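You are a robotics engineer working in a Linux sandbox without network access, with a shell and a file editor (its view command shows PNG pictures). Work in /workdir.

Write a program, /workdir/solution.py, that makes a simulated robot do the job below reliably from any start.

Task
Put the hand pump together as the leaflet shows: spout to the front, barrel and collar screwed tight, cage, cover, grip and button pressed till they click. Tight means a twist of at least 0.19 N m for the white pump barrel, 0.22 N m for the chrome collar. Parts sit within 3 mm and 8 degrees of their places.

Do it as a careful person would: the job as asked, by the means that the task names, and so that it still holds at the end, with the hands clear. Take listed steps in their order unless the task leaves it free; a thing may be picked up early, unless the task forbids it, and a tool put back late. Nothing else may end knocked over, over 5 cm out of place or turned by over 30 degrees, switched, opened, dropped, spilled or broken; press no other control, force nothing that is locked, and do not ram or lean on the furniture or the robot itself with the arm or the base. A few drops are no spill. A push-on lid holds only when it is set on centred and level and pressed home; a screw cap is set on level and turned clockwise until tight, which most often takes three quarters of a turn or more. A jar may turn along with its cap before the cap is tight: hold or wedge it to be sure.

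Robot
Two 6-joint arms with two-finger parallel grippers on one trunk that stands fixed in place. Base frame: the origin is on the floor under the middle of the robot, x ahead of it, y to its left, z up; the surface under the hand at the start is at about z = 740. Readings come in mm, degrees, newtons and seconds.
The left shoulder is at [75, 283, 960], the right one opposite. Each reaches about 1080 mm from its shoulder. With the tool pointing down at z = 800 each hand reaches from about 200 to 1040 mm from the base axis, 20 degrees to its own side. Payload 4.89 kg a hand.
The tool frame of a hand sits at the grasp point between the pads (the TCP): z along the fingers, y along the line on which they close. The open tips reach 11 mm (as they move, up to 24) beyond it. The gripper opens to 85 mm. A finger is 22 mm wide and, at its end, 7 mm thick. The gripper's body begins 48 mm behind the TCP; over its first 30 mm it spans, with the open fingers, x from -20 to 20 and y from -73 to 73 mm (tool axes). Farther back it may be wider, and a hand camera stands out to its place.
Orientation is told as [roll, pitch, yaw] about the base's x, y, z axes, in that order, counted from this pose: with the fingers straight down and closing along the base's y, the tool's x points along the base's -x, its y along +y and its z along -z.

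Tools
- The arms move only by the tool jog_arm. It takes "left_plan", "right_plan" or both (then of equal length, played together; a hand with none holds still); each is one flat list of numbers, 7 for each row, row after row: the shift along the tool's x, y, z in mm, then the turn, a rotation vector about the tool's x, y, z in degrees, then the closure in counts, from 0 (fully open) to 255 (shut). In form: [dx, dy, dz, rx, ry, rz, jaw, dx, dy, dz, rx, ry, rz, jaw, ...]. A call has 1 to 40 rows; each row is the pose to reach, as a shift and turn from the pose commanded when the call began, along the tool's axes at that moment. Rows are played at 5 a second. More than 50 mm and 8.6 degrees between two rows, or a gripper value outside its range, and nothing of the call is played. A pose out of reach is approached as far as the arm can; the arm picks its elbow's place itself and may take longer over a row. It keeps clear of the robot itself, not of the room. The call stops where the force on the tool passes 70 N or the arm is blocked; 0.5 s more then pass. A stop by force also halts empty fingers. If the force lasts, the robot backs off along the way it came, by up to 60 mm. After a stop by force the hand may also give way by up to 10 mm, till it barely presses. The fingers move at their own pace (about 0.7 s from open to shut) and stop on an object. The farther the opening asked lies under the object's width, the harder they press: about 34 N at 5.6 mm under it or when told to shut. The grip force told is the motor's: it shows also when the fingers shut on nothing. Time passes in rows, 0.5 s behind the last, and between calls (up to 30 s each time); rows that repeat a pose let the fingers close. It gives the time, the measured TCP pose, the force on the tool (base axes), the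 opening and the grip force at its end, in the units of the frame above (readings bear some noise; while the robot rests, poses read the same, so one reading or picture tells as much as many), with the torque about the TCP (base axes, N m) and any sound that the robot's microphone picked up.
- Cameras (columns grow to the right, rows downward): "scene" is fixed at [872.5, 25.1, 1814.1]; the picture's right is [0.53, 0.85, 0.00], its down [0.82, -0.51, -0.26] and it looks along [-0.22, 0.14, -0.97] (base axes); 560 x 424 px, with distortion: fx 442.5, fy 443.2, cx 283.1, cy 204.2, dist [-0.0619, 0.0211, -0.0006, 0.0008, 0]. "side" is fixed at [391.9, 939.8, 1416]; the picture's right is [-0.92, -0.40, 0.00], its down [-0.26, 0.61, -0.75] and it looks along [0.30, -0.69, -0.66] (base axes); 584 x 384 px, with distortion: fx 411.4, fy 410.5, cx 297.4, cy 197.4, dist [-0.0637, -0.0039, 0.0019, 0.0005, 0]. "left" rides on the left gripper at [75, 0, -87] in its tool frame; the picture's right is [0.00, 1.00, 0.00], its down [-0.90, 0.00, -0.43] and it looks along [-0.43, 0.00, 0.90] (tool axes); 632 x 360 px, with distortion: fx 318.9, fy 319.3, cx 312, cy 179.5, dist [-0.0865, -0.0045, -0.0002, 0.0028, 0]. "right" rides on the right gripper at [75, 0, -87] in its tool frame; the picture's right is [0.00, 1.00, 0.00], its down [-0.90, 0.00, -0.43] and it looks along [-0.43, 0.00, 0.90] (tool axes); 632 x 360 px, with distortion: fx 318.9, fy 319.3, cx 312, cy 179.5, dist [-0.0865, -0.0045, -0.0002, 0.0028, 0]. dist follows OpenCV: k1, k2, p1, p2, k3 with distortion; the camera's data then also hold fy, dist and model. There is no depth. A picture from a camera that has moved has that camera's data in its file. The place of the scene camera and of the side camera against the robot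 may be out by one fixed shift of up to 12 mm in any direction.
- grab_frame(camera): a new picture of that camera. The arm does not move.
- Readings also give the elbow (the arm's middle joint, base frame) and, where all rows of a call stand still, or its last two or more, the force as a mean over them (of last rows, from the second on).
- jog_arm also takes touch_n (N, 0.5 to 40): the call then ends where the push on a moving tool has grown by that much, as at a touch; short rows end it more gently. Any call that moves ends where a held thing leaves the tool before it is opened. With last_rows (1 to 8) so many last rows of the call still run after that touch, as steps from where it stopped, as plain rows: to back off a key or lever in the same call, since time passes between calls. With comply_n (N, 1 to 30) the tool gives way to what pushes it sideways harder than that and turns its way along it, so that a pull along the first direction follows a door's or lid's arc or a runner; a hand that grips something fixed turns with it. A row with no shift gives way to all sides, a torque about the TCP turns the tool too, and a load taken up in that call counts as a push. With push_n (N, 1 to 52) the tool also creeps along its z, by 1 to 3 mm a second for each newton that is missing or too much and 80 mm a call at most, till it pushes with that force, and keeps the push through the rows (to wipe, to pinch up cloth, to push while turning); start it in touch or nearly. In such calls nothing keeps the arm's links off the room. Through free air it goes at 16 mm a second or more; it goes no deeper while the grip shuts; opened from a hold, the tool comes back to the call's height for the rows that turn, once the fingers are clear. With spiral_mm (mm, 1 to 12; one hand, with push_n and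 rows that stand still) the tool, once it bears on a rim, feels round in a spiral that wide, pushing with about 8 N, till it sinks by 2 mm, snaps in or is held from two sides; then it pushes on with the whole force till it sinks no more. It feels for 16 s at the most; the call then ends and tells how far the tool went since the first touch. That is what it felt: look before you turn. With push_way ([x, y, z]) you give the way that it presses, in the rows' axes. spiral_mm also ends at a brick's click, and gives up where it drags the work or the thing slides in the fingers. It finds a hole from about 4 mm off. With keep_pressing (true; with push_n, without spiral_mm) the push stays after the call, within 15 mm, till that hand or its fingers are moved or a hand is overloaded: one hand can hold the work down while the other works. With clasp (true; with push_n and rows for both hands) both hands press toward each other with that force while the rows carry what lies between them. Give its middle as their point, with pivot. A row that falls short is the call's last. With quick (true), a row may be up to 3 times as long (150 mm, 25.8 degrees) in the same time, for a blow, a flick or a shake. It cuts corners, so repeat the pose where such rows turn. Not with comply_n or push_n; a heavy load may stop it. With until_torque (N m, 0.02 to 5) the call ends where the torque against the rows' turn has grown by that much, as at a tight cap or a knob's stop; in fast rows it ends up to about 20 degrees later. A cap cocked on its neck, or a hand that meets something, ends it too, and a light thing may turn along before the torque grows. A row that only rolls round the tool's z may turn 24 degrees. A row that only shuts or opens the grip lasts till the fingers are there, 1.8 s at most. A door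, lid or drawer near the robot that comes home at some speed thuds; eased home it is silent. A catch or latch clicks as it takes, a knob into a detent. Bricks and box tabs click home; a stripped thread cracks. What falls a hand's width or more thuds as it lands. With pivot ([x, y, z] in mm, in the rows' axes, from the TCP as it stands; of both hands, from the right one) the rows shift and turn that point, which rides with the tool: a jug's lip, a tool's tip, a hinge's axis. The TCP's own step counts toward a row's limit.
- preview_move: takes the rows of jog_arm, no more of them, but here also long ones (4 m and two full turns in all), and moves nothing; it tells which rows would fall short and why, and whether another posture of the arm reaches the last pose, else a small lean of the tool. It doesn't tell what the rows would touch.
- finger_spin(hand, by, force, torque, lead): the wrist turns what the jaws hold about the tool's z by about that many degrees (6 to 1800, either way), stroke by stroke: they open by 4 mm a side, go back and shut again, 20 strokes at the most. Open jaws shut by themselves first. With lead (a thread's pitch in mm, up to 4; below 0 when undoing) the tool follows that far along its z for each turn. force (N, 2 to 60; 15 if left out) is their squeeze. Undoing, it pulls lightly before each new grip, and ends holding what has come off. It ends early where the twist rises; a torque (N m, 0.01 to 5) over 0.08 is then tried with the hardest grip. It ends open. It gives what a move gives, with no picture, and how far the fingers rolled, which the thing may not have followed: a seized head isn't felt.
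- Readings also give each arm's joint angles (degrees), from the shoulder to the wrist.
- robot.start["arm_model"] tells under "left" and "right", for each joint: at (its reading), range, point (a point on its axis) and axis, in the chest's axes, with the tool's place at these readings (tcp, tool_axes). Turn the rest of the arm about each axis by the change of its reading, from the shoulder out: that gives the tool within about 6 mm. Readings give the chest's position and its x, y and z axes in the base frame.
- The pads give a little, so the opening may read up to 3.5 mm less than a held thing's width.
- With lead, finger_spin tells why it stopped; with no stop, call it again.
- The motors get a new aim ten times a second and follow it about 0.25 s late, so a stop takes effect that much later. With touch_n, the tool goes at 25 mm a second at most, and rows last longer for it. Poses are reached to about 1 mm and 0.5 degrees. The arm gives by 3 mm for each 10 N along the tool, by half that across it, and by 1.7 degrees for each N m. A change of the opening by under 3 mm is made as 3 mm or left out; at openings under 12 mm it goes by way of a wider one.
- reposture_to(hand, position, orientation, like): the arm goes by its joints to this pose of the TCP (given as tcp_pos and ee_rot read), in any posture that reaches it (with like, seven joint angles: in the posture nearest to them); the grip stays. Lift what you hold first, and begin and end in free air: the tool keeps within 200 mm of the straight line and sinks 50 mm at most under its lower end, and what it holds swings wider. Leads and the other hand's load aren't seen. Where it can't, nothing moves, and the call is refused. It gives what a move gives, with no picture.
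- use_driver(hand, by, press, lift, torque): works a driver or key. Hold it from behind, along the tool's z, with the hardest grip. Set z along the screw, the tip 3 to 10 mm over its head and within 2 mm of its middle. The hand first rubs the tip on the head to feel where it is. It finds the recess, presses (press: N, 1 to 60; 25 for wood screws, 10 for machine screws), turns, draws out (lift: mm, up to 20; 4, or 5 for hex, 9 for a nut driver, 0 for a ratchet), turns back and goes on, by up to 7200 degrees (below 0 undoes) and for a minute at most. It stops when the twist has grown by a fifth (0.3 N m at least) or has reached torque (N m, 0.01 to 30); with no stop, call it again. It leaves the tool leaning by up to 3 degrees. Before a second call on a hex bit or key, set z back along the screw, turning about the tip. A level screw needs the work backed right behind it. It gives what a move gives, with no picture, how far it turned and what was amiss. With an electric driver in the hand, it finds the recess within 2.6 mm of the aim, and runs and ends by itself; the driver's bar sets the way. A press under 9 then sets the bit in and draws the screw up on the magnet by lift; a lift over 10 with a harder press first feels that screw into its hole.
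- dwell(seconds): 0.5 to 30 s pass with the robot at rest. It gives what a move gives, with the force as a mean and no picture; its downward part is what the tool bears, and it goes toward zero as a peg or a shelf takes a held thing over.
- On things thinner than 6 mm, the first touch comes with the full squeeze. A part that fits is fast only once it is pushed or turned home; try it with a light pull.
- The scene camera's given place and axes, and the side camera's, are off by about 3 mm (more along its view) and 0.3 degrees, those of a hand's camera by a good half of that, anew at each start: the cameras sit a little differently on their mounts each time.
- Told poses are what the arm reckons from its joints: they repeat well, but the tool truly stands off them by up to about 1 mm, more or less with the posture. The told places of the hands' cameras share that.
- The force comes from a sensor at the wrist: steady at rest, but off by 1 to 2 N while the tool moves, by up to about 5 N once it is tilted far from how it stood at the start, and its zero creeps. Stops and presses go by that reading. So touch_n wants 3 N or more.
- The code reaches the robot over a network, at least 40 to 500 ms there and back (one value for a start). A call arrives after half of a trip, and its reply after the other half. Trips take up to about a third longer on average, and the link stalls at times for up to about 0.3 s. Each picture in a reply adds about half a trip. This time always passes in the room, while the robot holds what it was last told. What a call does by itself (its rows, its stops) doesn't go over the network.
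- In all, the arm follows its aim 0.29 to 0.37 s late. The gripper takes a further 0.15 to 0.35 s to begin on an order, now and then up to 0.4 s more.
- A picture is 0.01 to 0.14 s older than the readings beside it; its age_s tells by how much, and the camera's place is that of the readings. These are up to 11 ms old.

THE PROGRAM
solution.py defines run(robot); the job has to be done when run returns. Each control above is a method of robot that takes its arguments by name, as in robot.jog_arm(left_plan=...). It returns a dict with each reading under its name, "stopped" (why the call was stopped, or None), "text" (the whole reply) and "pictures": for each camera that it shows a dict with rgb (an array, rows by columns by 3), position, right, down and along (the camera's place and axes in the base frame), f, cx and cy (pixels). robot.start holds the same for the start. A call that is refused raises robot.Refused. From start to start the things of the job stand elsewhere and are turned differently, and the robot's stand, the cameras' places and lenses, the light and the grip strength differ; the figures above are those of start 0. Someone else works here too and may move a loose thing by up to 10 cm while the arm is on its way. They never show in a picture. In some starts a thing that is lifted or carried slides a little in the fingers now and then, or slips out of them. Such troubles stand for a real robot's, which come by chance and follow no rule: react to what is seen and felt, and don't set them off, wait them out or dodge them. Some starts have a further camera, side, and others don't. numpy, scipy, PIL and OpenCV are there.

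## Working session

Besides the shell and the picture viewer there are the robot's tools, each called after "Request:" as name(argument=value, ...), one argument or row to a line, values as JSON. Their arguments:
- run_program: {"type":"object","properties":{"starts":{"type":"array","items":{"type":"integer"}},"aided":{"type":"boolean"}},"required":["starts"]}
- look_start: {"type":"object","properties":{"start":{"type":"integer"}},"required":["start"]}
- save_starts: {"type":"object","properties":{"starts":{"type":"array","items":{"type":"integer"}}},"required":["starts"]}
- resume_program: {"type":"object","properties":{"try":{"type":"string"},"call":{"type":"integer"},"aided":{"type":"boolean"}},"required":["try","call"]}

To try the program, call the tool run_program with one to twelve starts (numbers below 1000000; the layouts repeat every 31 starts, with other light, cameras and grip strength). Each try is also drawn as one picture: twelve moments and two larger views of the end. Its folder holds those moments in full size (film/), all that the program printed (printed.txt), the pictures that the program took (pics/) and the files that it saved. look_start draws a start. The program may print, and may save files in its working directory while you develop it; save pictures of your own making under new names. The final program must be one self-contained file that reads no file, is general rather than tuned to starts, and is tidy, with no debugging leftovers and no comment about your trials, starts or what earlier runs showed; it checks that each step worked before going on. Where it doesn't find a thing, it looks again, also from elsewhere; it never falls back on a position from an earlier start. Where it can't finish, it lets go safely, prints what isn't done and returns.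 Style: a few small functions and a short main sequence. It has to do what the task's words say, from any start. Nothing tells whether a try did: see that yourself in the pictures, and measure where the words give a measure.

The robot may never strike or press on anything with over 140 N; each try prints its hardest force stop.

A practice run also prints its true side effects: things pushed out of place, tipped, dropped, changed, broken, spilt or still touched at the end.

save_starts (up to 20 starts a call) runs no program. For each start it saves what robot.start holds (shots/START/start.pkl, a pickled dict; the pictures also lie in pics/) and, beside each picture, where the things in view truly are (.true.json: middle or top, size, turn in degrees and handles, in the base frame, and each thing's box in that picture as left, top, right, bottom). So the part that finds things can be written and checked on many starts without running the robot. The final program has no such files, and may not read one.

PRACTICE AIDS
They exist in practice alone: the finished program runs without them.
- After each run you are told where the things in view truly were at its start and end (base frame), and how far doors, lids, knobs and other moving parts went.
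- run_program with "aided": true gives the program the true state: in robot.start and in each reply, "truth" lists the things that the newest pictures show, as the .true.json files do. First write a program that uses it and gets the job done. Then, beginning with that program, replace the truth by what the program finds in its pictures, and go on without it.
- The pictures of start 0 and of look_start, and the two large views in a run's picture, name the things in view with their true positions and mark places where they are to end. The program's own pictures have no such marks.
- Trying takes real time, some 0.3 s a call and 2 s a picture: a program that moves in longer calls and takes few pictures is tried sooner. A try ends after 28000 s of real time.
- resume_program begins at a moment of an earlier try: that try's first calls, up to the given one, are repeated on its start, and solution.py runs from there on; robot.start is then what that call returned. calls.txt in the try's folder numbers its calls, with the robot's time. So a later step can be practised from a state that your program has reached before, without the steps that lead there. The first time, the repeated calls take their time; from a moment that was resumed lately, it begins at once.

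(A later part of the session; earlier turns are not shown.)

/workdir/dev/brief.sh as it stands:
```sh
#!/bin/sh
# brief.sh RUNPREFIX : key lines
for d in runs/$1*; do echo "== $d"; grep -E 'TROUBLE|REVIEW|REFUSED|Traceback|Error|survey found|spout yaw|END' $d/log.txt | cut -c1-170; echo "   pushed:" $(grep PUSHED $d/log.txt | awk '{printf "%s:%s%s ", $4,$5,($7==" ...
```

Request:
run_program(
  starts=[4,5,6,11,15,16],
  aided=true,
)

```text
start 4: the program ran to its end; ended at 1290 s after 506 calls; force stops 0; side effects: none; picture: runs/032_start4/film.png
truly, at the start (base frame, mm): blue valve ball middle [964.0, -41.0, 748.0], turned 155.0 degrees; black gasket middle [873.0, 120.0, 758.0], turned -115.0 degrees; chrome spout middle [792.0, 621.0, 758.0], turned -14.0 degrees; green outlet valve middle [714.0, 216.0, 749.0], turned -88.0 degrees; orange plunger middle [907.0, 206.0, 789.0], turned -163.0 degrees; grey guide bush middle [982.0, 135.0, 748.0], turned -98.0 degrees; red rod seal middle [874.0, 2.0, 750.0], turned 136.0 degrees; yellow ball cage middle [664.0, 25.0, 759.0], turned -88.0 degrees; white pump barrel middle [764.0, 434.0, 767.0], turned 93.0 degrees; chrome valve cover middle [737.0, -53.0, 759.0], turned -88.0 degrees; chrome collar middle [796.0, 105.0, 765.0], turned -88.0 degrees; black ribbed grip middle [656.0, 432.0, 750.0], turned -89.0 degrees; grey grip button middle [805.0, 42.0, 761.0], turned 22.0 degrees; small draining board middle [769.0, 29.0, 750.0], turned -88.0 degrees; hand pump leaflet middle [947.0, 467.0, 873.0], turned -90.0 degrees
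truly, at the end (base frame, mm): blue valve ball middle [794.0, 230.0, 809.0], turned 167.0 degrees; black gasket middle [793.0, 230.0, 837.0], turned -102.0 degrees; chrome spout middle [759.0, 229.0, 857.0], turned -89.0 degrees; green outlet valve middle [739.0, 229.0, 876.0], turned -94.0 degrees; orange plunger middle [795.0, 230.0, 871.0], turned -154.0 degrees; grey guide bush middle [794.0, 230.0, 881.0], turned -102.0 degrees; red rod seal middle [794.0, 230.0, 892.0], turned 162.0 degrees; yellow ball cage middle [794.0, 230.0, 811.0], turned -61.0 degrees; white pump barrel middle [794.0, 230.0, 835.0], turned 168.0 degrees; chrome valve cover middle [738.0, 229.0, 879.0], turned -64.0 degrees; chrome collar middle [794.0, 230.0, 884.0], turned -93.0 degrees; black ribbed grip middle [795.0, 230.0, 918.0], turned -101.0 degrees; grey grip button middle [795.0, 230.0, 929.0], turned 71.0 degrees; white hose elbow middle [739.0, 749.0, 769.0], turned -90.0 degrees; red outlet valve middle [679.0, 795.0, 758.0], turned -90.0 degrees
The pump is put together.

start 5: the program ran to its end; ended at 1298 s after 486 calls; force stops 0; side effects: none; picture: runs/032_start5/film.png
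truly, at the start (base frame, mm): blue valve ball middle [617.0, -69.0, 756.0], turned -112.0 degrees; black gasket middle [842.0, 170.0, 742.0], turned -69.0 degrees; chrome spout middle [653.0, 566.0, 758.0], turned 99.0 degrees; green outlet valve middle [939.0, -1.0, 749.0], turned 104.0 degrees; orange plunger middle [562.0, -111.0, 789.0], turned 49.0 degrees; grey guide bush middle [637.0, 257.0, 748.0], turned -172.0 degrees; red rod seal middle [900.0, -154.0, 742.0], turned 127.0 degrees; yellow ball cage middle [639.0, -5.0, 759.0], turned -90.0 degrees; white pump barrel middle [723.0, 383.0, 767.0], turned 107.0 degrees; chrome valve cover middle [722.0, -46.0, 759.0], turned 18.0 degrees; chrome collar middle [783.0, 86.0, 765.0], turned -50.0 degrees; black ribbed grip middle [620.0, 418.0, 750.0], turned -129.0 degrees; grey grip button middle [779.0, -10.0, 763.0], turned -90.0 degrees; small draining board middle [744.0, -5.0, 750.0], turned -90.0 degrees
truly, at the end (base frame, mm): black gasket middle [743.0, 229.0, 837.0], turned -109.0 degrees; chrome spout middle [710.0, 229.0, 857.0], turned -89.0 degrees; orange plunger middle [744.0, 230.0, 871.0], turned 82.0 degrees; grey guide bush middle [744.0, 230.0, 881.0], turned -149.0 degrees; red rod seal middle [744.0, 230.0, 892.0], turned -110.0 degrees; yellow ball cage middle [744.0, 230.0, 811.0], turned -66.0 degrees; white pump barrel middle [744.0, 230.0, 835.0], turned 162.0 degrees; chrome valve cover middle [688.0, 228.0, 879.0], turned 50.0 degrees; chrome collar middle [744.0, 230.0, 884.0], turned -55.0 degrees; black ribbed grip middle [744.0, 230.0, 918.0], turned -140.0 degrees; grey grip button middle [744.0, 230.0, 929.0], turned -72.0 degrees; white hose elbow middle [689.0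, 749.0, 769.0], turned -90.0 degrees; hand pump leaflet middle [884.0, 492.0, 873.0], turned -88.0 degrees; green pressure sensor middle [754.0, 760.0, 762.0], turned -90.0 degrees; brass thumb nut middle [689.0, 825.0, 755.0], turned -90.0 degrees
The pump is put together.

start 6: the program ran to its end; ended at 1571 s after 614 calls; force stops 0; side effects: none; picture: runs/032_start6/film.png
truly, at the start (base frame, mm): blue valve ball middle [721.0, 316.0, 748.0], turned 54.0 degrees; black gasket middle [716.0, 73.0, 748.0], turned -13.0 degrees; chrome spout middle [726.0, 515.0, 758.0], turned -97.0 degrees; green outlet valve middle [944.0, 141.0, 749.0], turned -155.0 degrees; orange plunger middle [1028.0, -132.0, 789.0], turned 165.0 degrees; grey guide bush middle [741.0, 159.0, 748.0], turned 157.0 degrees; red rod seal middle [861.0, -118.0, 750.0], turned -40.0 degrees; yellow ball cage middle [723.0, -61.0, 759.0], turned -92.0 degrees; white pump barrel middle [817.0, 291.0, 767.0], turned 10.0 degrees; chrome valve cover middle [775.0, -160.0, 759.0], turned -165.0 degrees; chrome collar middle [860.0, 9.0, 765.0], turned -92.0 degrees; black ribbed grip middle [702.0, 429.0, 750.0], turned -116.0 degrees; grey grip button middle [862.0, -71.0, 763.0], turned -92.0 degrees
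truly, at the end (base frame, mm): blue valve ball middle [844.0, 180.0, 809.0], turned 57.0 degrees; black gasket middle [844.0, 179.0, 837.0], turned 44.0 degrees; chrome spout middle [810.0, 179.0, 857.0], turned -90.0 degrees; green outlet valve middle [788.0, 179.0, 876.0], turned 176.0 degrees; grey guide bush middle [844.0, 180.0, 881.0], turned 157.0 degrees; red rod seal middle [845.0, 180.0, 892.0], turned -6.0 degrees; yellow ball cage middle [844.0, 180.0, 811.0], turned -62.0 degrees; white pump barrel middle [844.0, 180.0, 835.0], turned 45.0 degrees; chrome valve cover middle [788.0, 179.0, 879.0], turned -154.0 degrees; chrome collar middle [844.0, 180.0, 884.0], turned -92.0 degrees; black ribbed grip middle [845.0, 180.0, 919.0], turned -114.0 degrees; grey grip button middle [845.0, 180.0, 930.0], turned -70.0 degrees; red outlet valve middle [729.0, 745.0, 758.0], turned -90.0 degrees; white hose elbow middle [789.0, 699.0, 769.0], turned -90.0 degrees
the fingers did not get the seal
The pump is put together.

start 11: the program ran to its end; ended at 1459 s after 549 calls; force stops 0; side effects: none; picture: runs/032_start11/film.png
truly, at the start (base frame, mm): blue valve ball middle [916.0, 128.0, 748.0], turned 121.0 degrees; black gasket middle [945.0, -158.0, 748.0], turned -103.0 degrees; chrome spout middle [719.0, 433.0, 758.0], turned -114.0 degrees; green outlet valve middle [728.0, -91.0, 757.0], turned 72.0 degrees; orange plunger middle [924.0, -79.0, 797.0], turned 174.0 degrees; grey guide bush middle [678.0, 121.0, 748.0], turned 109.0 degrees; red rod seal middle [967.0, 58.0, 742.0], turned -32.0 degrees; yellow ball cage middle [679.0, -113.0, 759.0], turned -90.0 degrees; white pump barrel middle [756.0, 268.0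, 767.0], turned -132.0 degrees; chrome valve cover middle [766.0, -160.0, 759.0], turned 94.0 degrees; chrome collar middle [814.0, -37.0, 765.0], turned -90.0 degrees; black ribbed grip middle [650.0, 304.0, 750.0], turned -90.0 degrees; grey grip button middle [819.0, -117.0, 763.0], turned -90.0 degrees; small draining board middle [784.0, -113.0, 750.0], turned -90.0 degrees; hand pump leaflet middle [929.0, 370.0, 873.0], turned -89.0 degrees
truly, at the end (base frame, mm): blue valve ball middle [794.0, 130.0, 809.0], turned 48.0 degrees; black gasket middle [793.0, 131.0, 837.0], turned -106.0 degrees; chrome spout middle [759.0, 130.0, 857.0], turned -89.0 degrees; green outlet valve middle [738.0, 130.0, 876.0], turned 123.0 degrees; orange plunger middle [795.0, 130.0, 871.0], turned -160.0 degrees; grey guide bush middle [794.0, 130.0, 881.0], turned 115.0 degrees; red rod seal middle [794.0, 130.0, 892.0], turned -19.0 degrees; yellow ball cage middle [794.0, 130.0, 811.0], turned -56.0 degrees; white pump barrel middle [794.0, 130.0, 835.0], turned -4.0 degrees; chrome valve cover middle [738.0, 130.0, 879.0], turned 130.0 degrees; chrome collar middle [794.0, 130.0, 884.0], turned -87.0 degrees; black ribbed grip middle [795.0, 130.0, 918.0], turned -98.0 degrees; grey grip button middle [795.0, 130.0, 929.0], turned -77.0 degrees; red outlet valve middle [679.0, 695.0, 758.0], turned -90.0 degrees; white hose elbow middle [739.0, 650.0, 769.0], turned -90.0 degrees; blue inlet valve middle [679.0, 750.0, 758.0], turned -90.0 degrees
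The pump is put together.

start 15: the program ran to its end; ended at 1324 s after 525 calls; force stops 0; side effects: none; picture: runs/032_start15/film.png
truly, at the start (base frame, mm): blue valve ball middle [710.0, 14.0, 756.0], turned -33.0 degrees; black gasket middle [650.0, 144.0, 742.0], turned -175.0 degrees; chrome spout middle [656.0, 502.0, 758.0], turned -177.0 degrees; green outlet valve middle [728.0, -193.0, 757.0], turned 159.0 degrees; orange plunger middle [888.0, 98.0, 789.0], turned 170.0 degrees; grey guide bush middle [724.0, 92.0, 748.0], turned -139.0 degrees; red rod seal middle [953.0, -252.0, 742.0], turned -117.0 degrees; yellow ball cage middle [698.0, -102.0, 759.0], turned -96.0 degrees; white pump barrel middle [710.0, 261.0, 767.0], turned -127.0 degrees; chrome valve cover middle [776.0, -155.0, 759.0], turned 6.0 degrees; chrome collar middle [828.0, -24.0, 765.0], turned 143.0 degrees; black ribbed grip middle [738.0, 381.0, 750.0], turned 78.0 degrees; grey grip button middle [837.0, -121.0, 763.0], turned -96.0 degrees; small draining board middle [802.0, -112.0, 750.0], turned -96.0 degrees
truly, at the end (base frame, mm): blue valve ball middle [794.0, 130.0, 809.0], turned -17.0 degrees; black gasket middle [795.0, 131.0, 837.0], turned -136.0 degrees; chrome spout middle [760.0, 129.0, 857.0], turned -90.0 degrees; orange plunger middle [795.0, 130.0, 871.0], turned -178.0 degrees; grey guide bush middle [794.0, 130.0, 881.0], turned -125.0 degrees; red rod seal middle [794.0, 130.0, 892.0], turned -51.0 degrees; yellow ball cage middle [794.0, 130.0, 811.0], turned -68.0 degrees; white pump barrel middle [794.0, 130.0, 835.0], turned -48.0 degrees; chrome valve cover middle [738.0, 129.0, 879.0], turned 10.0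 degrees; chrome collar middle [794.0, 130.0, 884.0], turned 151.0 degrees; black ribbed grip middle [795.0, 130.0, 918.0], turned 75.0 degrees; grey grip button middle [795.0, 130.0, 929.0], turned -80.0 degrees; red outlet valve middle [679.0, 695.0, 758.0], turned -90.0 degrees; white hose elbow middle [739.0, 650.0, 769.0], turned -90.0 degrees; blue inlet valve middle [679.0, 750.0, 758.0], turned -90.0 degrees; brass thumb nut middle [739.0, 725.0, 755.0], turned -90.0 degrees
The pump is put together.

start 16: the program ran to its end; ended at 1336 s after 479 calls; force stops 0; side effects: none; picture: runs/032_start16/film.png
truly, at the start (base frame, mm): blue valve ball middle [620.0, 60.0, 748.0], turned 117.0 degrees; black gasket middle [907.0, 112.0, 742.0], turned 89.0 degrees; chrome spout middle [726.0, 456.0, 758.0], turned 32.0 degrees; green outlet valve middle [728.0, 9.0, 757.0], turned -137.0 degrees; orange plunger middle [693.0, -166.0, 797.0], turned -165.0 degrees; grey guide bush middle [995.0, -141.0, 748.0], turned 6.0 degrees; red rod seal middle [664.0, 113.0, 742.0], turned 64.0 degrees; yellow ball cage middle [674.0, -113.0, 759.0], turned -92.0 degrees; white pump barrel middle [681.0, 212.0, 767.0], turned -157.0 degrees; chrome valve cover middle [741.0, -196.0, 759.0], turned -92.0 degrees; chrome collar middle [812.0, -43.0, 765.0], turned -92.0 degrees; black ribbed grip middle [725.0, 307.0, 750.0], turned -116.0 degrees; grey grip button middle [799.0, -117.0, 763.0], turned 178.0 degrees; small draining board middle [779.0, -117.0, 750.0], turned -92.0 degrees
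truly, at the end (base frame, mm): blue valve ball middle [794.0, 130.0, 809.0], turned 131.0 degrees; black gasket middle [794.0, 130.0, 837.0], turned 43.0 degrees; chrome spout middle [760.0, 131.0, 857.0], turned -92.0 degrees; green outlet valve middle [739.0, 131.0, 876.0], turned -118.0 degrees; orange plunger middle [794.0, 130.0, 871.0], turned -135.0 degrees; red rod seal middle [794.0, 130.0, 892.0], turned 70.0 degrees; yellow ball cage middle [794.0, 130.0, 811.0], turned -58.0 degrees; white pump barrel middle [794.0, 130.0, 835.0], turned 45.0 degrees; chrome valve cover middle [738.0, 132.0, 879.0], turned -76.0 degrees; chrome collar middle [794.0, 130.0, 884.0], turned -86.0 degrees; black ribbed grip middle [794.0, 130.0, 918.0], turned -122.0 degrees; grey grip button middle [794.0, 130.0, 929.0], turned -146.0 degrees; red outlet valve middle [679.0, 695.0, 758.0], turned -90.0 degrees; white hose elbow middle [739.0, 649.0, 769.0], turned -90.0 degrees; blue inlet valve middle [679.0, 750.0, 758.0], turned -90.0 degrees; brass thumb nut middle [739.0, 725.0, 755.0], turned -90.0 degrees
The pump is put together.
```

```bash
cd /workdir; cp -r src dev/src_032; sh dev/brief.sh 032; for d in runs/032*; do echo "$d: $(grep -h ' fin ' $d/log.txt | sed -e 's/.*\] w //' -e 's/the twist at the wrist rose to the torque asked for/TIGHT/' -e 's/fingers rolled//' | tr '\n' '|')"; done; grep -B12 -A3 'did not get' runs/032_start6/log.txt | cut -c1-200
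```

```text
== runs/032_start11
[22 30s] survey found 13
[403 1110s] spout yaw -4.5 seat [739.1 131.8 839. ] -93.0
[416 1141s] spout yaw 0.4 seat [738.9 129.  838.7] -88.0
[427 1186s] spout yaw -0.8 seat [738.9 130.2 838.9] -89.0
[549 1459s] END cpu 124
   pushed: ball:0.2 cage:0.4c barrel:0.7 gasket:0.4 spout:0.0 plunger:-0.0 bush:0.4 seal:0.1 collar:0.7 valve:-0.1 cover:0.2c grip:0.3c button:-0.0c
== runs/032_start15
[22 29s] survey found 13
[362 964s] spout yaw -0.7 seat [739.2 128.3 838.8] -89.0
[373 1008s] spout yaw -0.9 seat [739.4 128.  839. ] -90.0
[525 1324s] END cpu 113
   pushed: ball:1.0 cage:1.1c barrel:1.7 gasket:0.8 spout:0.7 plunger:0.6 bush:1.0 seal:0.8 collar:1.4 valve:0.4 cover:0.6c grip:0.6c button:0.6c
== runs/032_start16
[22 33s] survey found 13
[340 997s] spout yaw -0.9 seat [739.3 127.8 838.7] -90.0
[351 1042s] spout yaw -4.2 seat [739.5 130.5 838.9] -92.0
[479 1336s] END cpu 105
   pushed: ball:0.1 cage:0.2c barrel:0.9 gasket:0.1 spout:0.1 plunger:-0.0 bush:0.1 seal:0.0 collar:0.8 valve:-0.2 cover:-0.2c grip:0.1c button:-0.0c
== runs/032_start4
[22 28s] survey found 13
[355 950s] spout yaw -1.8 seat [739.2 229.4 839.1] -90.0
[368 982s] spout yaw 0.1 seat [738.9 228.2 839.1] -88.0
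[379 1027s] spout yaw 0.1 seat [738.7 228.2 838.9] -89.0
[506 1290s] END cpu 110
   pushed: ball:-0.0 cage:0.5c barrel:0.8 gasket:0.1 spout:0.2 plunger:-0.0 bush:0.2 seal:0.2 collar:0.7 valve:-0.0 cover:0.1c grip:0.2c button:0.2c
== runs/032_start5
[22 30s] survey found 13
[338 954s] spout yaw -2.1 seat [689.2 230.3 839. ] -90.0
[350 981s] spout yaw -0.3 seat [688.9 228.1 838.9] -89.0
[361 1024s] spout yaw -0.6 seat [689.  228.2 839.2] -89.0
[486 1298s] END cpu 110
   pushed: ball:-0.0 cage:0.6c barrel:0.7 gasket:0.2 spout:0.2 plunger:-0.1 bush:0.3 seal:0.1 collar:0.8 valve:-0.2 cover:0.1c grip:0.3c button:0.1c
== runs/032_start6
[22 30s] survey found 13
[359 928s] !! TROUBLE the fingers did not get the seal ['pick']
[415 1125s] spout yaw -1.9 seat [789.3 180.4 838.8] -90.0
[427 1151s] spout yaw -1.1 seat [788.9 179.1 838.7] -89.0
[438 1195s] spout yaw -1.4 seat [788.9 179.3 839.2] -90.0
[614 1571s] END cpu 138
   pushed: ball:0.4 cage:0.5c barrel:1.0 gasket:0.2 spout:0.3 plunger:0.1 bush:0.3 seal:0.4 collar:1.1 valve:0.2 cover:0.1c grip:-0.2c button:1.3c
runs/032_start11: 58.8 0.0  : 980.0|58.8 0.0 TIGHT : 112.0|69.6 0.0  : 980.0|70.4 0.2 TIGHT : 112.0|
runs/032_start15: 58.1 0.0  : 980.0|58.7 0.0 TIGHT : 87.0|69.5 0.0  : 980.0|70.4 0.0 TIGHT : 112.0|
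runs/032_start16: 57.6 0.0  : 980.0|58.8 0.1 TIGHT : 81.0|70.8 0.0  : 980.0|70.4 0.0 TIGHT : 106.0|
runs/032_start4: 58.1 0.0  : 980.0|58.9 0.0 TIGHT : 85.0|69.4 0.1  : 980.0|70.6 0.0 TIGHT : 122.0|
runs/032_start5: 58.0 0.1  : 980.0|58.8 0.0 TIGHT : 109.0|69.9 0.0  : 980.0|70.7 0.0 TIGHT : 105.0|
runs/032_start6: 57.6 0.0  : 980.0|58.9 0.1 TIGHT : 86.0|69.7 0.0  : 980.0|70.4 0.1 TIGHT : 124.0|
[348 902s]      . jog l 19  [729.  -39.4 820.3] [  0.3   0.  -60. ] F [ 1.  -1.1  0.2] w 84.8 0.0 
[350 907s]      . jog l 18  [729.3 -39.4 820.8] [ 0.   0.  60.3] F [ 1.3 -1.1 -0.1] w 84.8 0.1 
[352 913s]      . jog l 21  [729.  -39.5 821.5] [  -0.1   -0.1 -102.6] F [ 0.4 -1.3 -0.4] w 84.8 0.0 
[353 916s]      . jog l 12  [728.6 -39.4 821.4] [ -0.2  -0.1 179.9] F [ 0.8 -0.7 -0.1] w 84.8 0.0 
[354 916s]   examine 0.87 seal at [728.2 -39.8 750.5] tilt 0.0 err [0.2 0.2 0.5] true tilt 0
[354 916s]   examine 0.85 seal at [728.3 -39.7 750.5] tilt 0.0 err [0.3 0.3 0.5] true tilt 0
[354 916s] located seal at [728.2 -39.8 750.5] tilt 0.0 err [0.2 0.2 0.5] true tilt 0
[354 916s] pick left seal lean 0 tool tilt 0 [ 0.   0.  24.3]
[355 923s]      . jog l 22  [728.5 -39.2 822. ] [  0.   -0.1 -30.1] F [ 1.5 -1.2 -0.3] w 36.4 0.0 
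[357 924s]      . jog l 2  [728.4 -39.1 797. ] [  0.    0.  -29.7] F [ 1.2 -0.7  0.3] w 36.4 0.0 
[358 926s]      . jog l 6 {'touch_n': 4} [728.4 -39.9 771.3] [  0.   -0.1 -29.7] F [ 1.8 -1.1  2.6] w 36.4 0.5 
[359 928s]      . jog l 1  [728.  -39.8 772.6] [  0.    0.  -29.7] F [ 1.  -0.9  4.3] w 17.6 25.8 
[359 928s] !! TROUBLE the fingers did not get the seal ['pick']
[359 928s] recover left
[360 930s]      . jog l 1  [727.7 -39.4 772.4] [  0.    0.1 -29.7] F [ 1.1 -0.5  0.6] w 25.6 1.3 stopped in row 1 (left hand): the held thing left the tool; the commanded pose is now the measured one
[361 931s]      . jog l 3  [728.1 -39.3 812.7] [  0.    0.1 -29.7] F [ 1.4 -0.8 -0.6] w 25.2 0.0 
```

View /workdir/runs/032_start16/film.png

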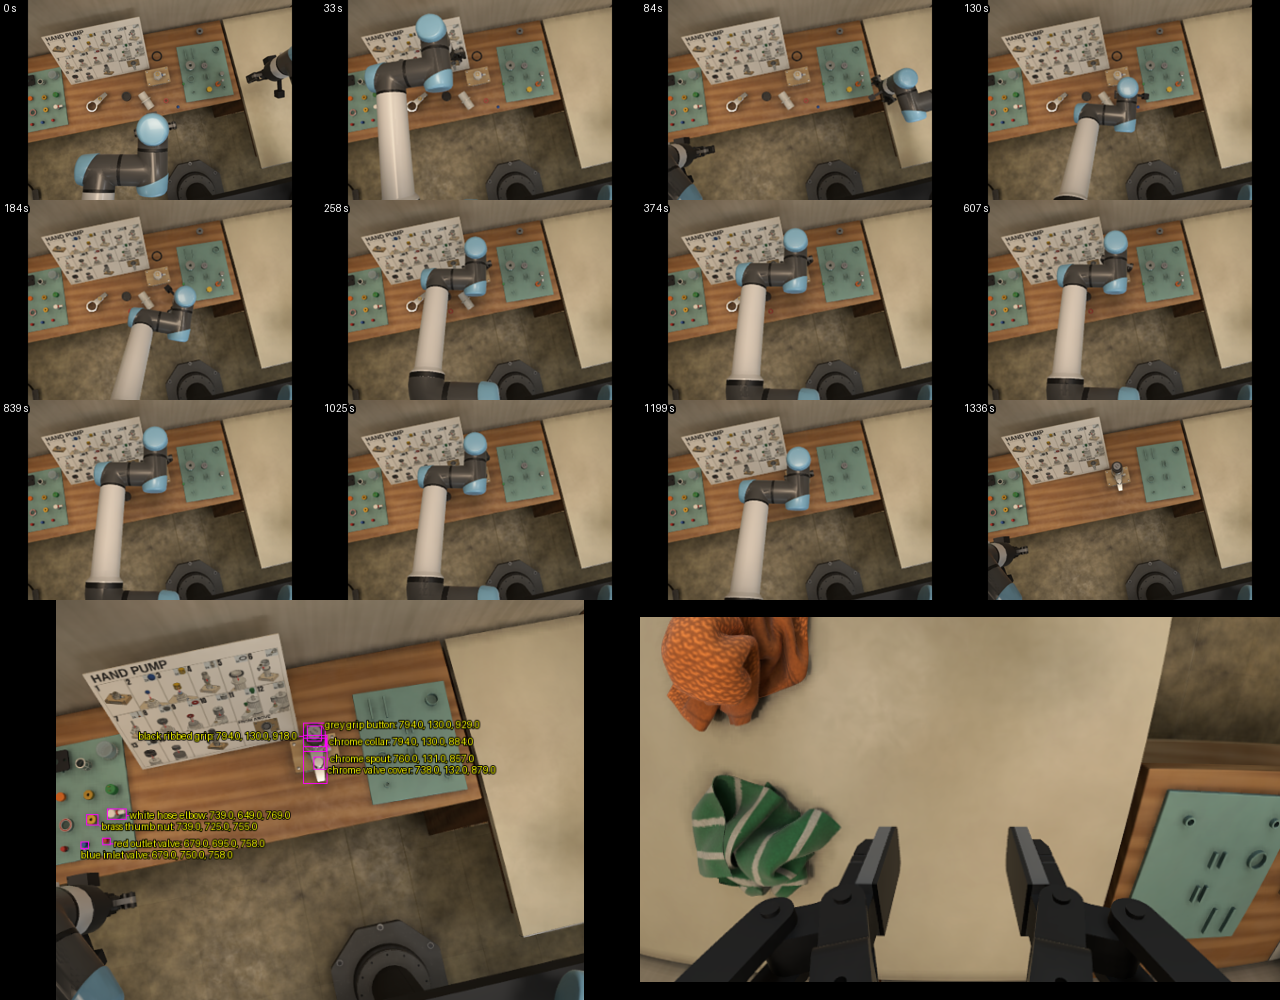

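```bash
cd /workdir; for f in runs/028*/log.txt runs/029*/log.txt runs/032*/log.txt; do echo $f $(grep -A6 -E 'pick (left|right) seal' $f | grep -E 'jog . 1 ' | sed -e 's/.*F //' | tr '\n' '|'); done; grep -A22 'did not get' runs/032_start6/log.txt | cut -c1-170 | tail -16; grep -A40 '==== INSTALL button' runs/032_start6/log.txt | tail -3 | cut -c1-170;  tail -18 runs/032_start6/log.txt | cut -c1-250
```

```text
runs/028_start0/log.txt [-0.9 -1. 4.6] w 18.9 8.6 |[ 0.4 -1. 3.5] w 19.7 13.2 |
runs/028_start1/log.txt [-1.2 0.7 2.9] w 20.0 13.9 |[-0.7 0.4 6. ] w 20.0 13.1 |
runs/028_start2/log.txt [ 0.7 -0.8 0.4] w 19.6 11.1 |[-0.3 0.4 4.9] w 19.2 14.0 |
runs/028_start3/log.txt [-0.8 -0.3 2.9] w 16.1 30.7 |[0.3 0.1 3.2] w 19.6 10.0 |
runs/028_start7/log.txt [-0.3 0.1 5.4] w 20.4 12.2 |
runs/028_start8/log.txt
runs/029_start10/log.txt [0.1 0.8 3.9] w 19.2 11.6 |
runs/029_start11/log.txt
runs/029_start12/log.txt [-1.4 -0.6 -0.5] w 20.0 10.1 |[-1.4 2. 5.2] w 19.3 18.2 |
runs/029_start13/log.txt [-0.2 0. 3. ] w 19.2 14.1 |
runs/029_start14/log.txt
runs/029_start15/log.txt
runs/029_start16/log.txt [ 0.4 -0.6 3.2] w 19.6 9.2 |
runs/029_start17/log.txt [ 0.5 -0.8 5. ] w 20.0 9.2 |[0.6 1.2 5.5] w 20.3 9.4 |
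runs/029_start18/log.txt
runs/029_start19/log.txt
runs/029_start8/log.txt [-0.9 0.7 6.4] w 19.6 9.8 |[-2.4 0.8 5.6] w 19.6 8.7 |[-1.7 0.7 3.9] w 19.2 10.1 |
runs/029_start9/log.txt [0.1 2.1 5.1] w 19.1 14.7 |[0. 0.1 3.3] w 19.1 12.6 |
runs/032_start11/log.txt [ 1.3 -0.9 3.9] w 19.2 13.1 |[0.1 1.4 5.6] w 20.0 14.1 |
runs/032_start15/log.txt [0.4 0.3 1. ] w 19.6 11.3 |[ 0.9 -0.8 6. ] w 18.5 18.4 |
runs/032_start16/log.txt [ 0.8 -0.4 3.1] w 19.2 8.9 |[0. 0.6 3.3] w 19.2 10.4 |
runs/032_start4/log.txt [-0.5 0.5 5.2] w 19.5 15.8 |
runs/032_start5/log.txt [-0.2 -0.9 2.5] w 19.5 10.1 |[0.4 1.5 4.1] w 19.5 8.0 |
runs/032_start6/log.txt [ 0.1 -1.4 2.8] w 18.7 19.1 |[ 1. -0.9 4.3] w 17.6 25.8 |[ 0.3 -2.5 3.9] w 20.0 10.3 |
[364 938s]      . jog l 18  [728.3 -39.5 820.7] [ 0.1  0.  90. ] F [ 0.9 -1.1 -0.2] w 85.1 0.2 
[366 944s]      . jog l 21  [728.2 -40.5 820.1] [ -0.1   0.  -72.6] F [ 0.9 -0.4  0.3] w 85.1 0.0 
[367 947s]      . jog l 12  [728.6 -40.4 820.5] [  -0.1   -0.1 -149.8] F [ 0.   0.  -0.1] w 85.1 0.2 
[368 947s]   examine 0.88 seal at [728.1 -39.8 750.5] tilt 0.0 err [0.1 0.2 0.5] true tilt 0
[368 947s]   examine 0.89 seal at [728.1 -39.8 750.5] tilt 0.0 err [0.1 0.2 0.5] true tilt 0
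[368 947s] located seal at [728.1 -39.8 750.5] tilt 0.0 err [0.1 0.2 0.5] true tilt 0
[368 947s] pick left seal lean 0 tool tilt 0 [ 0.   0.  24.3]
[369 953s]      . jog l 21  [728.3 -39.9 822.3] [ 0.  -0.1 -9.1] F [ 1.4  0.1 -0.2] w 36.4 0.1 
[371 955s]      . jog l 2  [728.  -40.  796.9] [ 0.  -0.1 -9.1] F [ 0.2 -0.5  0.3] w 36.4 0.0 
[372 958s]      . jog l 6 {'touch_n': 4} [728.5 -39.9 771.1] [ 0.  -0.1 -9.1] F [ 1.1 -1.2  1.2] w 36.4 0.0 stopped in row 6 (left hand): the force on the tool changed by
[373 960s]      . jog l 1  [727.7 -40.5 772.5] [ 0.   0.  -9.1] F [ 0.3 -2.5  3.9] w 20.0 10.3 
[374 962s]      . jog l 4  [727.9 -39.4 806.1] [ 0.   0.  -9.1] F [ 0.5 -1.4 -0.3] w 19.3 11.2 
[374 962s] seat seal
[375 968s]      . jog l 25  [843.2 181.  965.9] [-0.2  0.   0.1] F [ 0.8 -1.4 -0.2] w 19.3 10.5 
[376 968s]   hold seal at [843.4 180.9 943.9] tilt 0.2 err [-0.6  0.9 -0.1] true tilt 0 changed [0. 0. 0. 0. 0. 0.]
[377 970s]      . jog l 3  [843.3 180.8 949.3] [-0.1  0.1  0.1] F [ 0.4 -0.7  0.7] w 19.3 10.8 
[602 1551s]      . jog l 7 {'touch_n': 5} [844.6 180.  954.8] [ 0.2 -0.2  0.2] F [ 0.5 -2.   2.2] w 32.4 47.0 stopped in row 7 (left hand): the force on the tool changed 
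[602 1551s] seated button [ 0.2 -0.3  2.3]
[603 1552s]      . jog l 1  [844.6 180.  954.8] [ 0.2 -0.2  0.2] F [ 0.  -1.9  1. ] w 40.3 0.0 
[600 1547s]   hold button at [844.  180.3 958.5] tilt 0.2 err [-1.   0.3 -0.5] true tilt 0 changed [0. 0. 0. 0. 0. 0.]
[601 1549s]      . jog l 3  [844.5 180.3 965.5] [ 0.2 -0.2  0.2] F [ 0.  -1.2  0.5] w 32.4 46.6 
[602 1551s]      . jog l 7 {'touch_n': 5} [844.6 180.  954.8] [ 0.2 -0.2  0.2] F [ 0.5 -2.   2.2] w 32.4 47.0 stopped in row 7 (left hand): the force on the tool changed by as much as was asked; the commanded pose now li
[602 1551s] seated button [ 0.2 -0.3  2.3]
[603 1552s]      . jog l 1  [844.6 180.  954.8] [ 0.2 -0.2  0.2] F [ 0.  -1.9  1. ] w 40.3 0.0 
[604 1554s]      . jog l 3  [844.7 179.9 994.8] [ 0.2 -0.2  0.2] F [-0.1 -1.7  1. ] w 40.3 0.0 
[605 1555s]      . jog l 3  [843.6 180.2 984.5] [ 0.2 -0.2  0.2] F [-0.1 -1.4  0.9] w 0.0 32.1 
[606 1556s]      . jog l 2  [843.5 179.9 971.6] [-0.2  0.4  0.2] F [ 0.  -1.8  1.2] w 0.0 32.1 
[607 1558s]      . jog l 6 {'touch_n': 7} [844.8 179.7 962.6] [-0.2  0.1  0.2] F [-0.2 -1.2  2.5] w 0.0 37.8 stopped in row 6 (left hand): the force on the tool changed by as much as was asked; the commanded pose now li
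[608 1560s]      . jog l 3 {'touch_n': 7} [844.4 179.7 962.6] [-0.2  0.1  0.2] F [ 0.1 -1.   2.1] w 0.0 38.5 stopped in row 3 (left hand): the force on the tool changed by as much as was asked; the commanded pose now li
[609 1562s]      . jog l 8 {'push_n': 22} [844.6 179.5 961. ] [-0.3 -0.4  0.2] F [-0.6 -0.6 22.7] w 0.0 38.1  heard: snap
[610 1563s]      . jog l 2  [844.5 179.6 961.3] [-0.2 -0.3 -0.3] F [ 0.8 -1.6 12.6] w 0.0 38.3 
[611 1565s]      . jog l 3 {'touch_n': 7} [844.6 179.8 961.5] [-0.2  0.1  0.1] F [ 0.  -1.1  3.4] w 0.0 37.8 stopped in row 3 (left hand): the force on the tool changed by as much as was asked; the commanded pose now li
[612 1566s]      . jog l 2  [843.6 179.6 983.7] [-0.2  0.2  0.1] F [-0.2 -1.9 -0.2] w 0.0 32.1 
[612 1566s] PUSHED button 1.3 clicked True
[613 1570s]      . jog l 13  [ 520.3  539.  1062. ] [ 0.   0.4 -0.2] F [-0.2 -2.2  0.7] w 0.0 32.5 
[614 1571s]      . jog r 3  [ 519.8 -539.9 1060. ] [-0.2  0.2  0.2] F [ 0.9 -0.2 -0.2] w 33.1 0.1 
[614 1571s] END cpu 138
```

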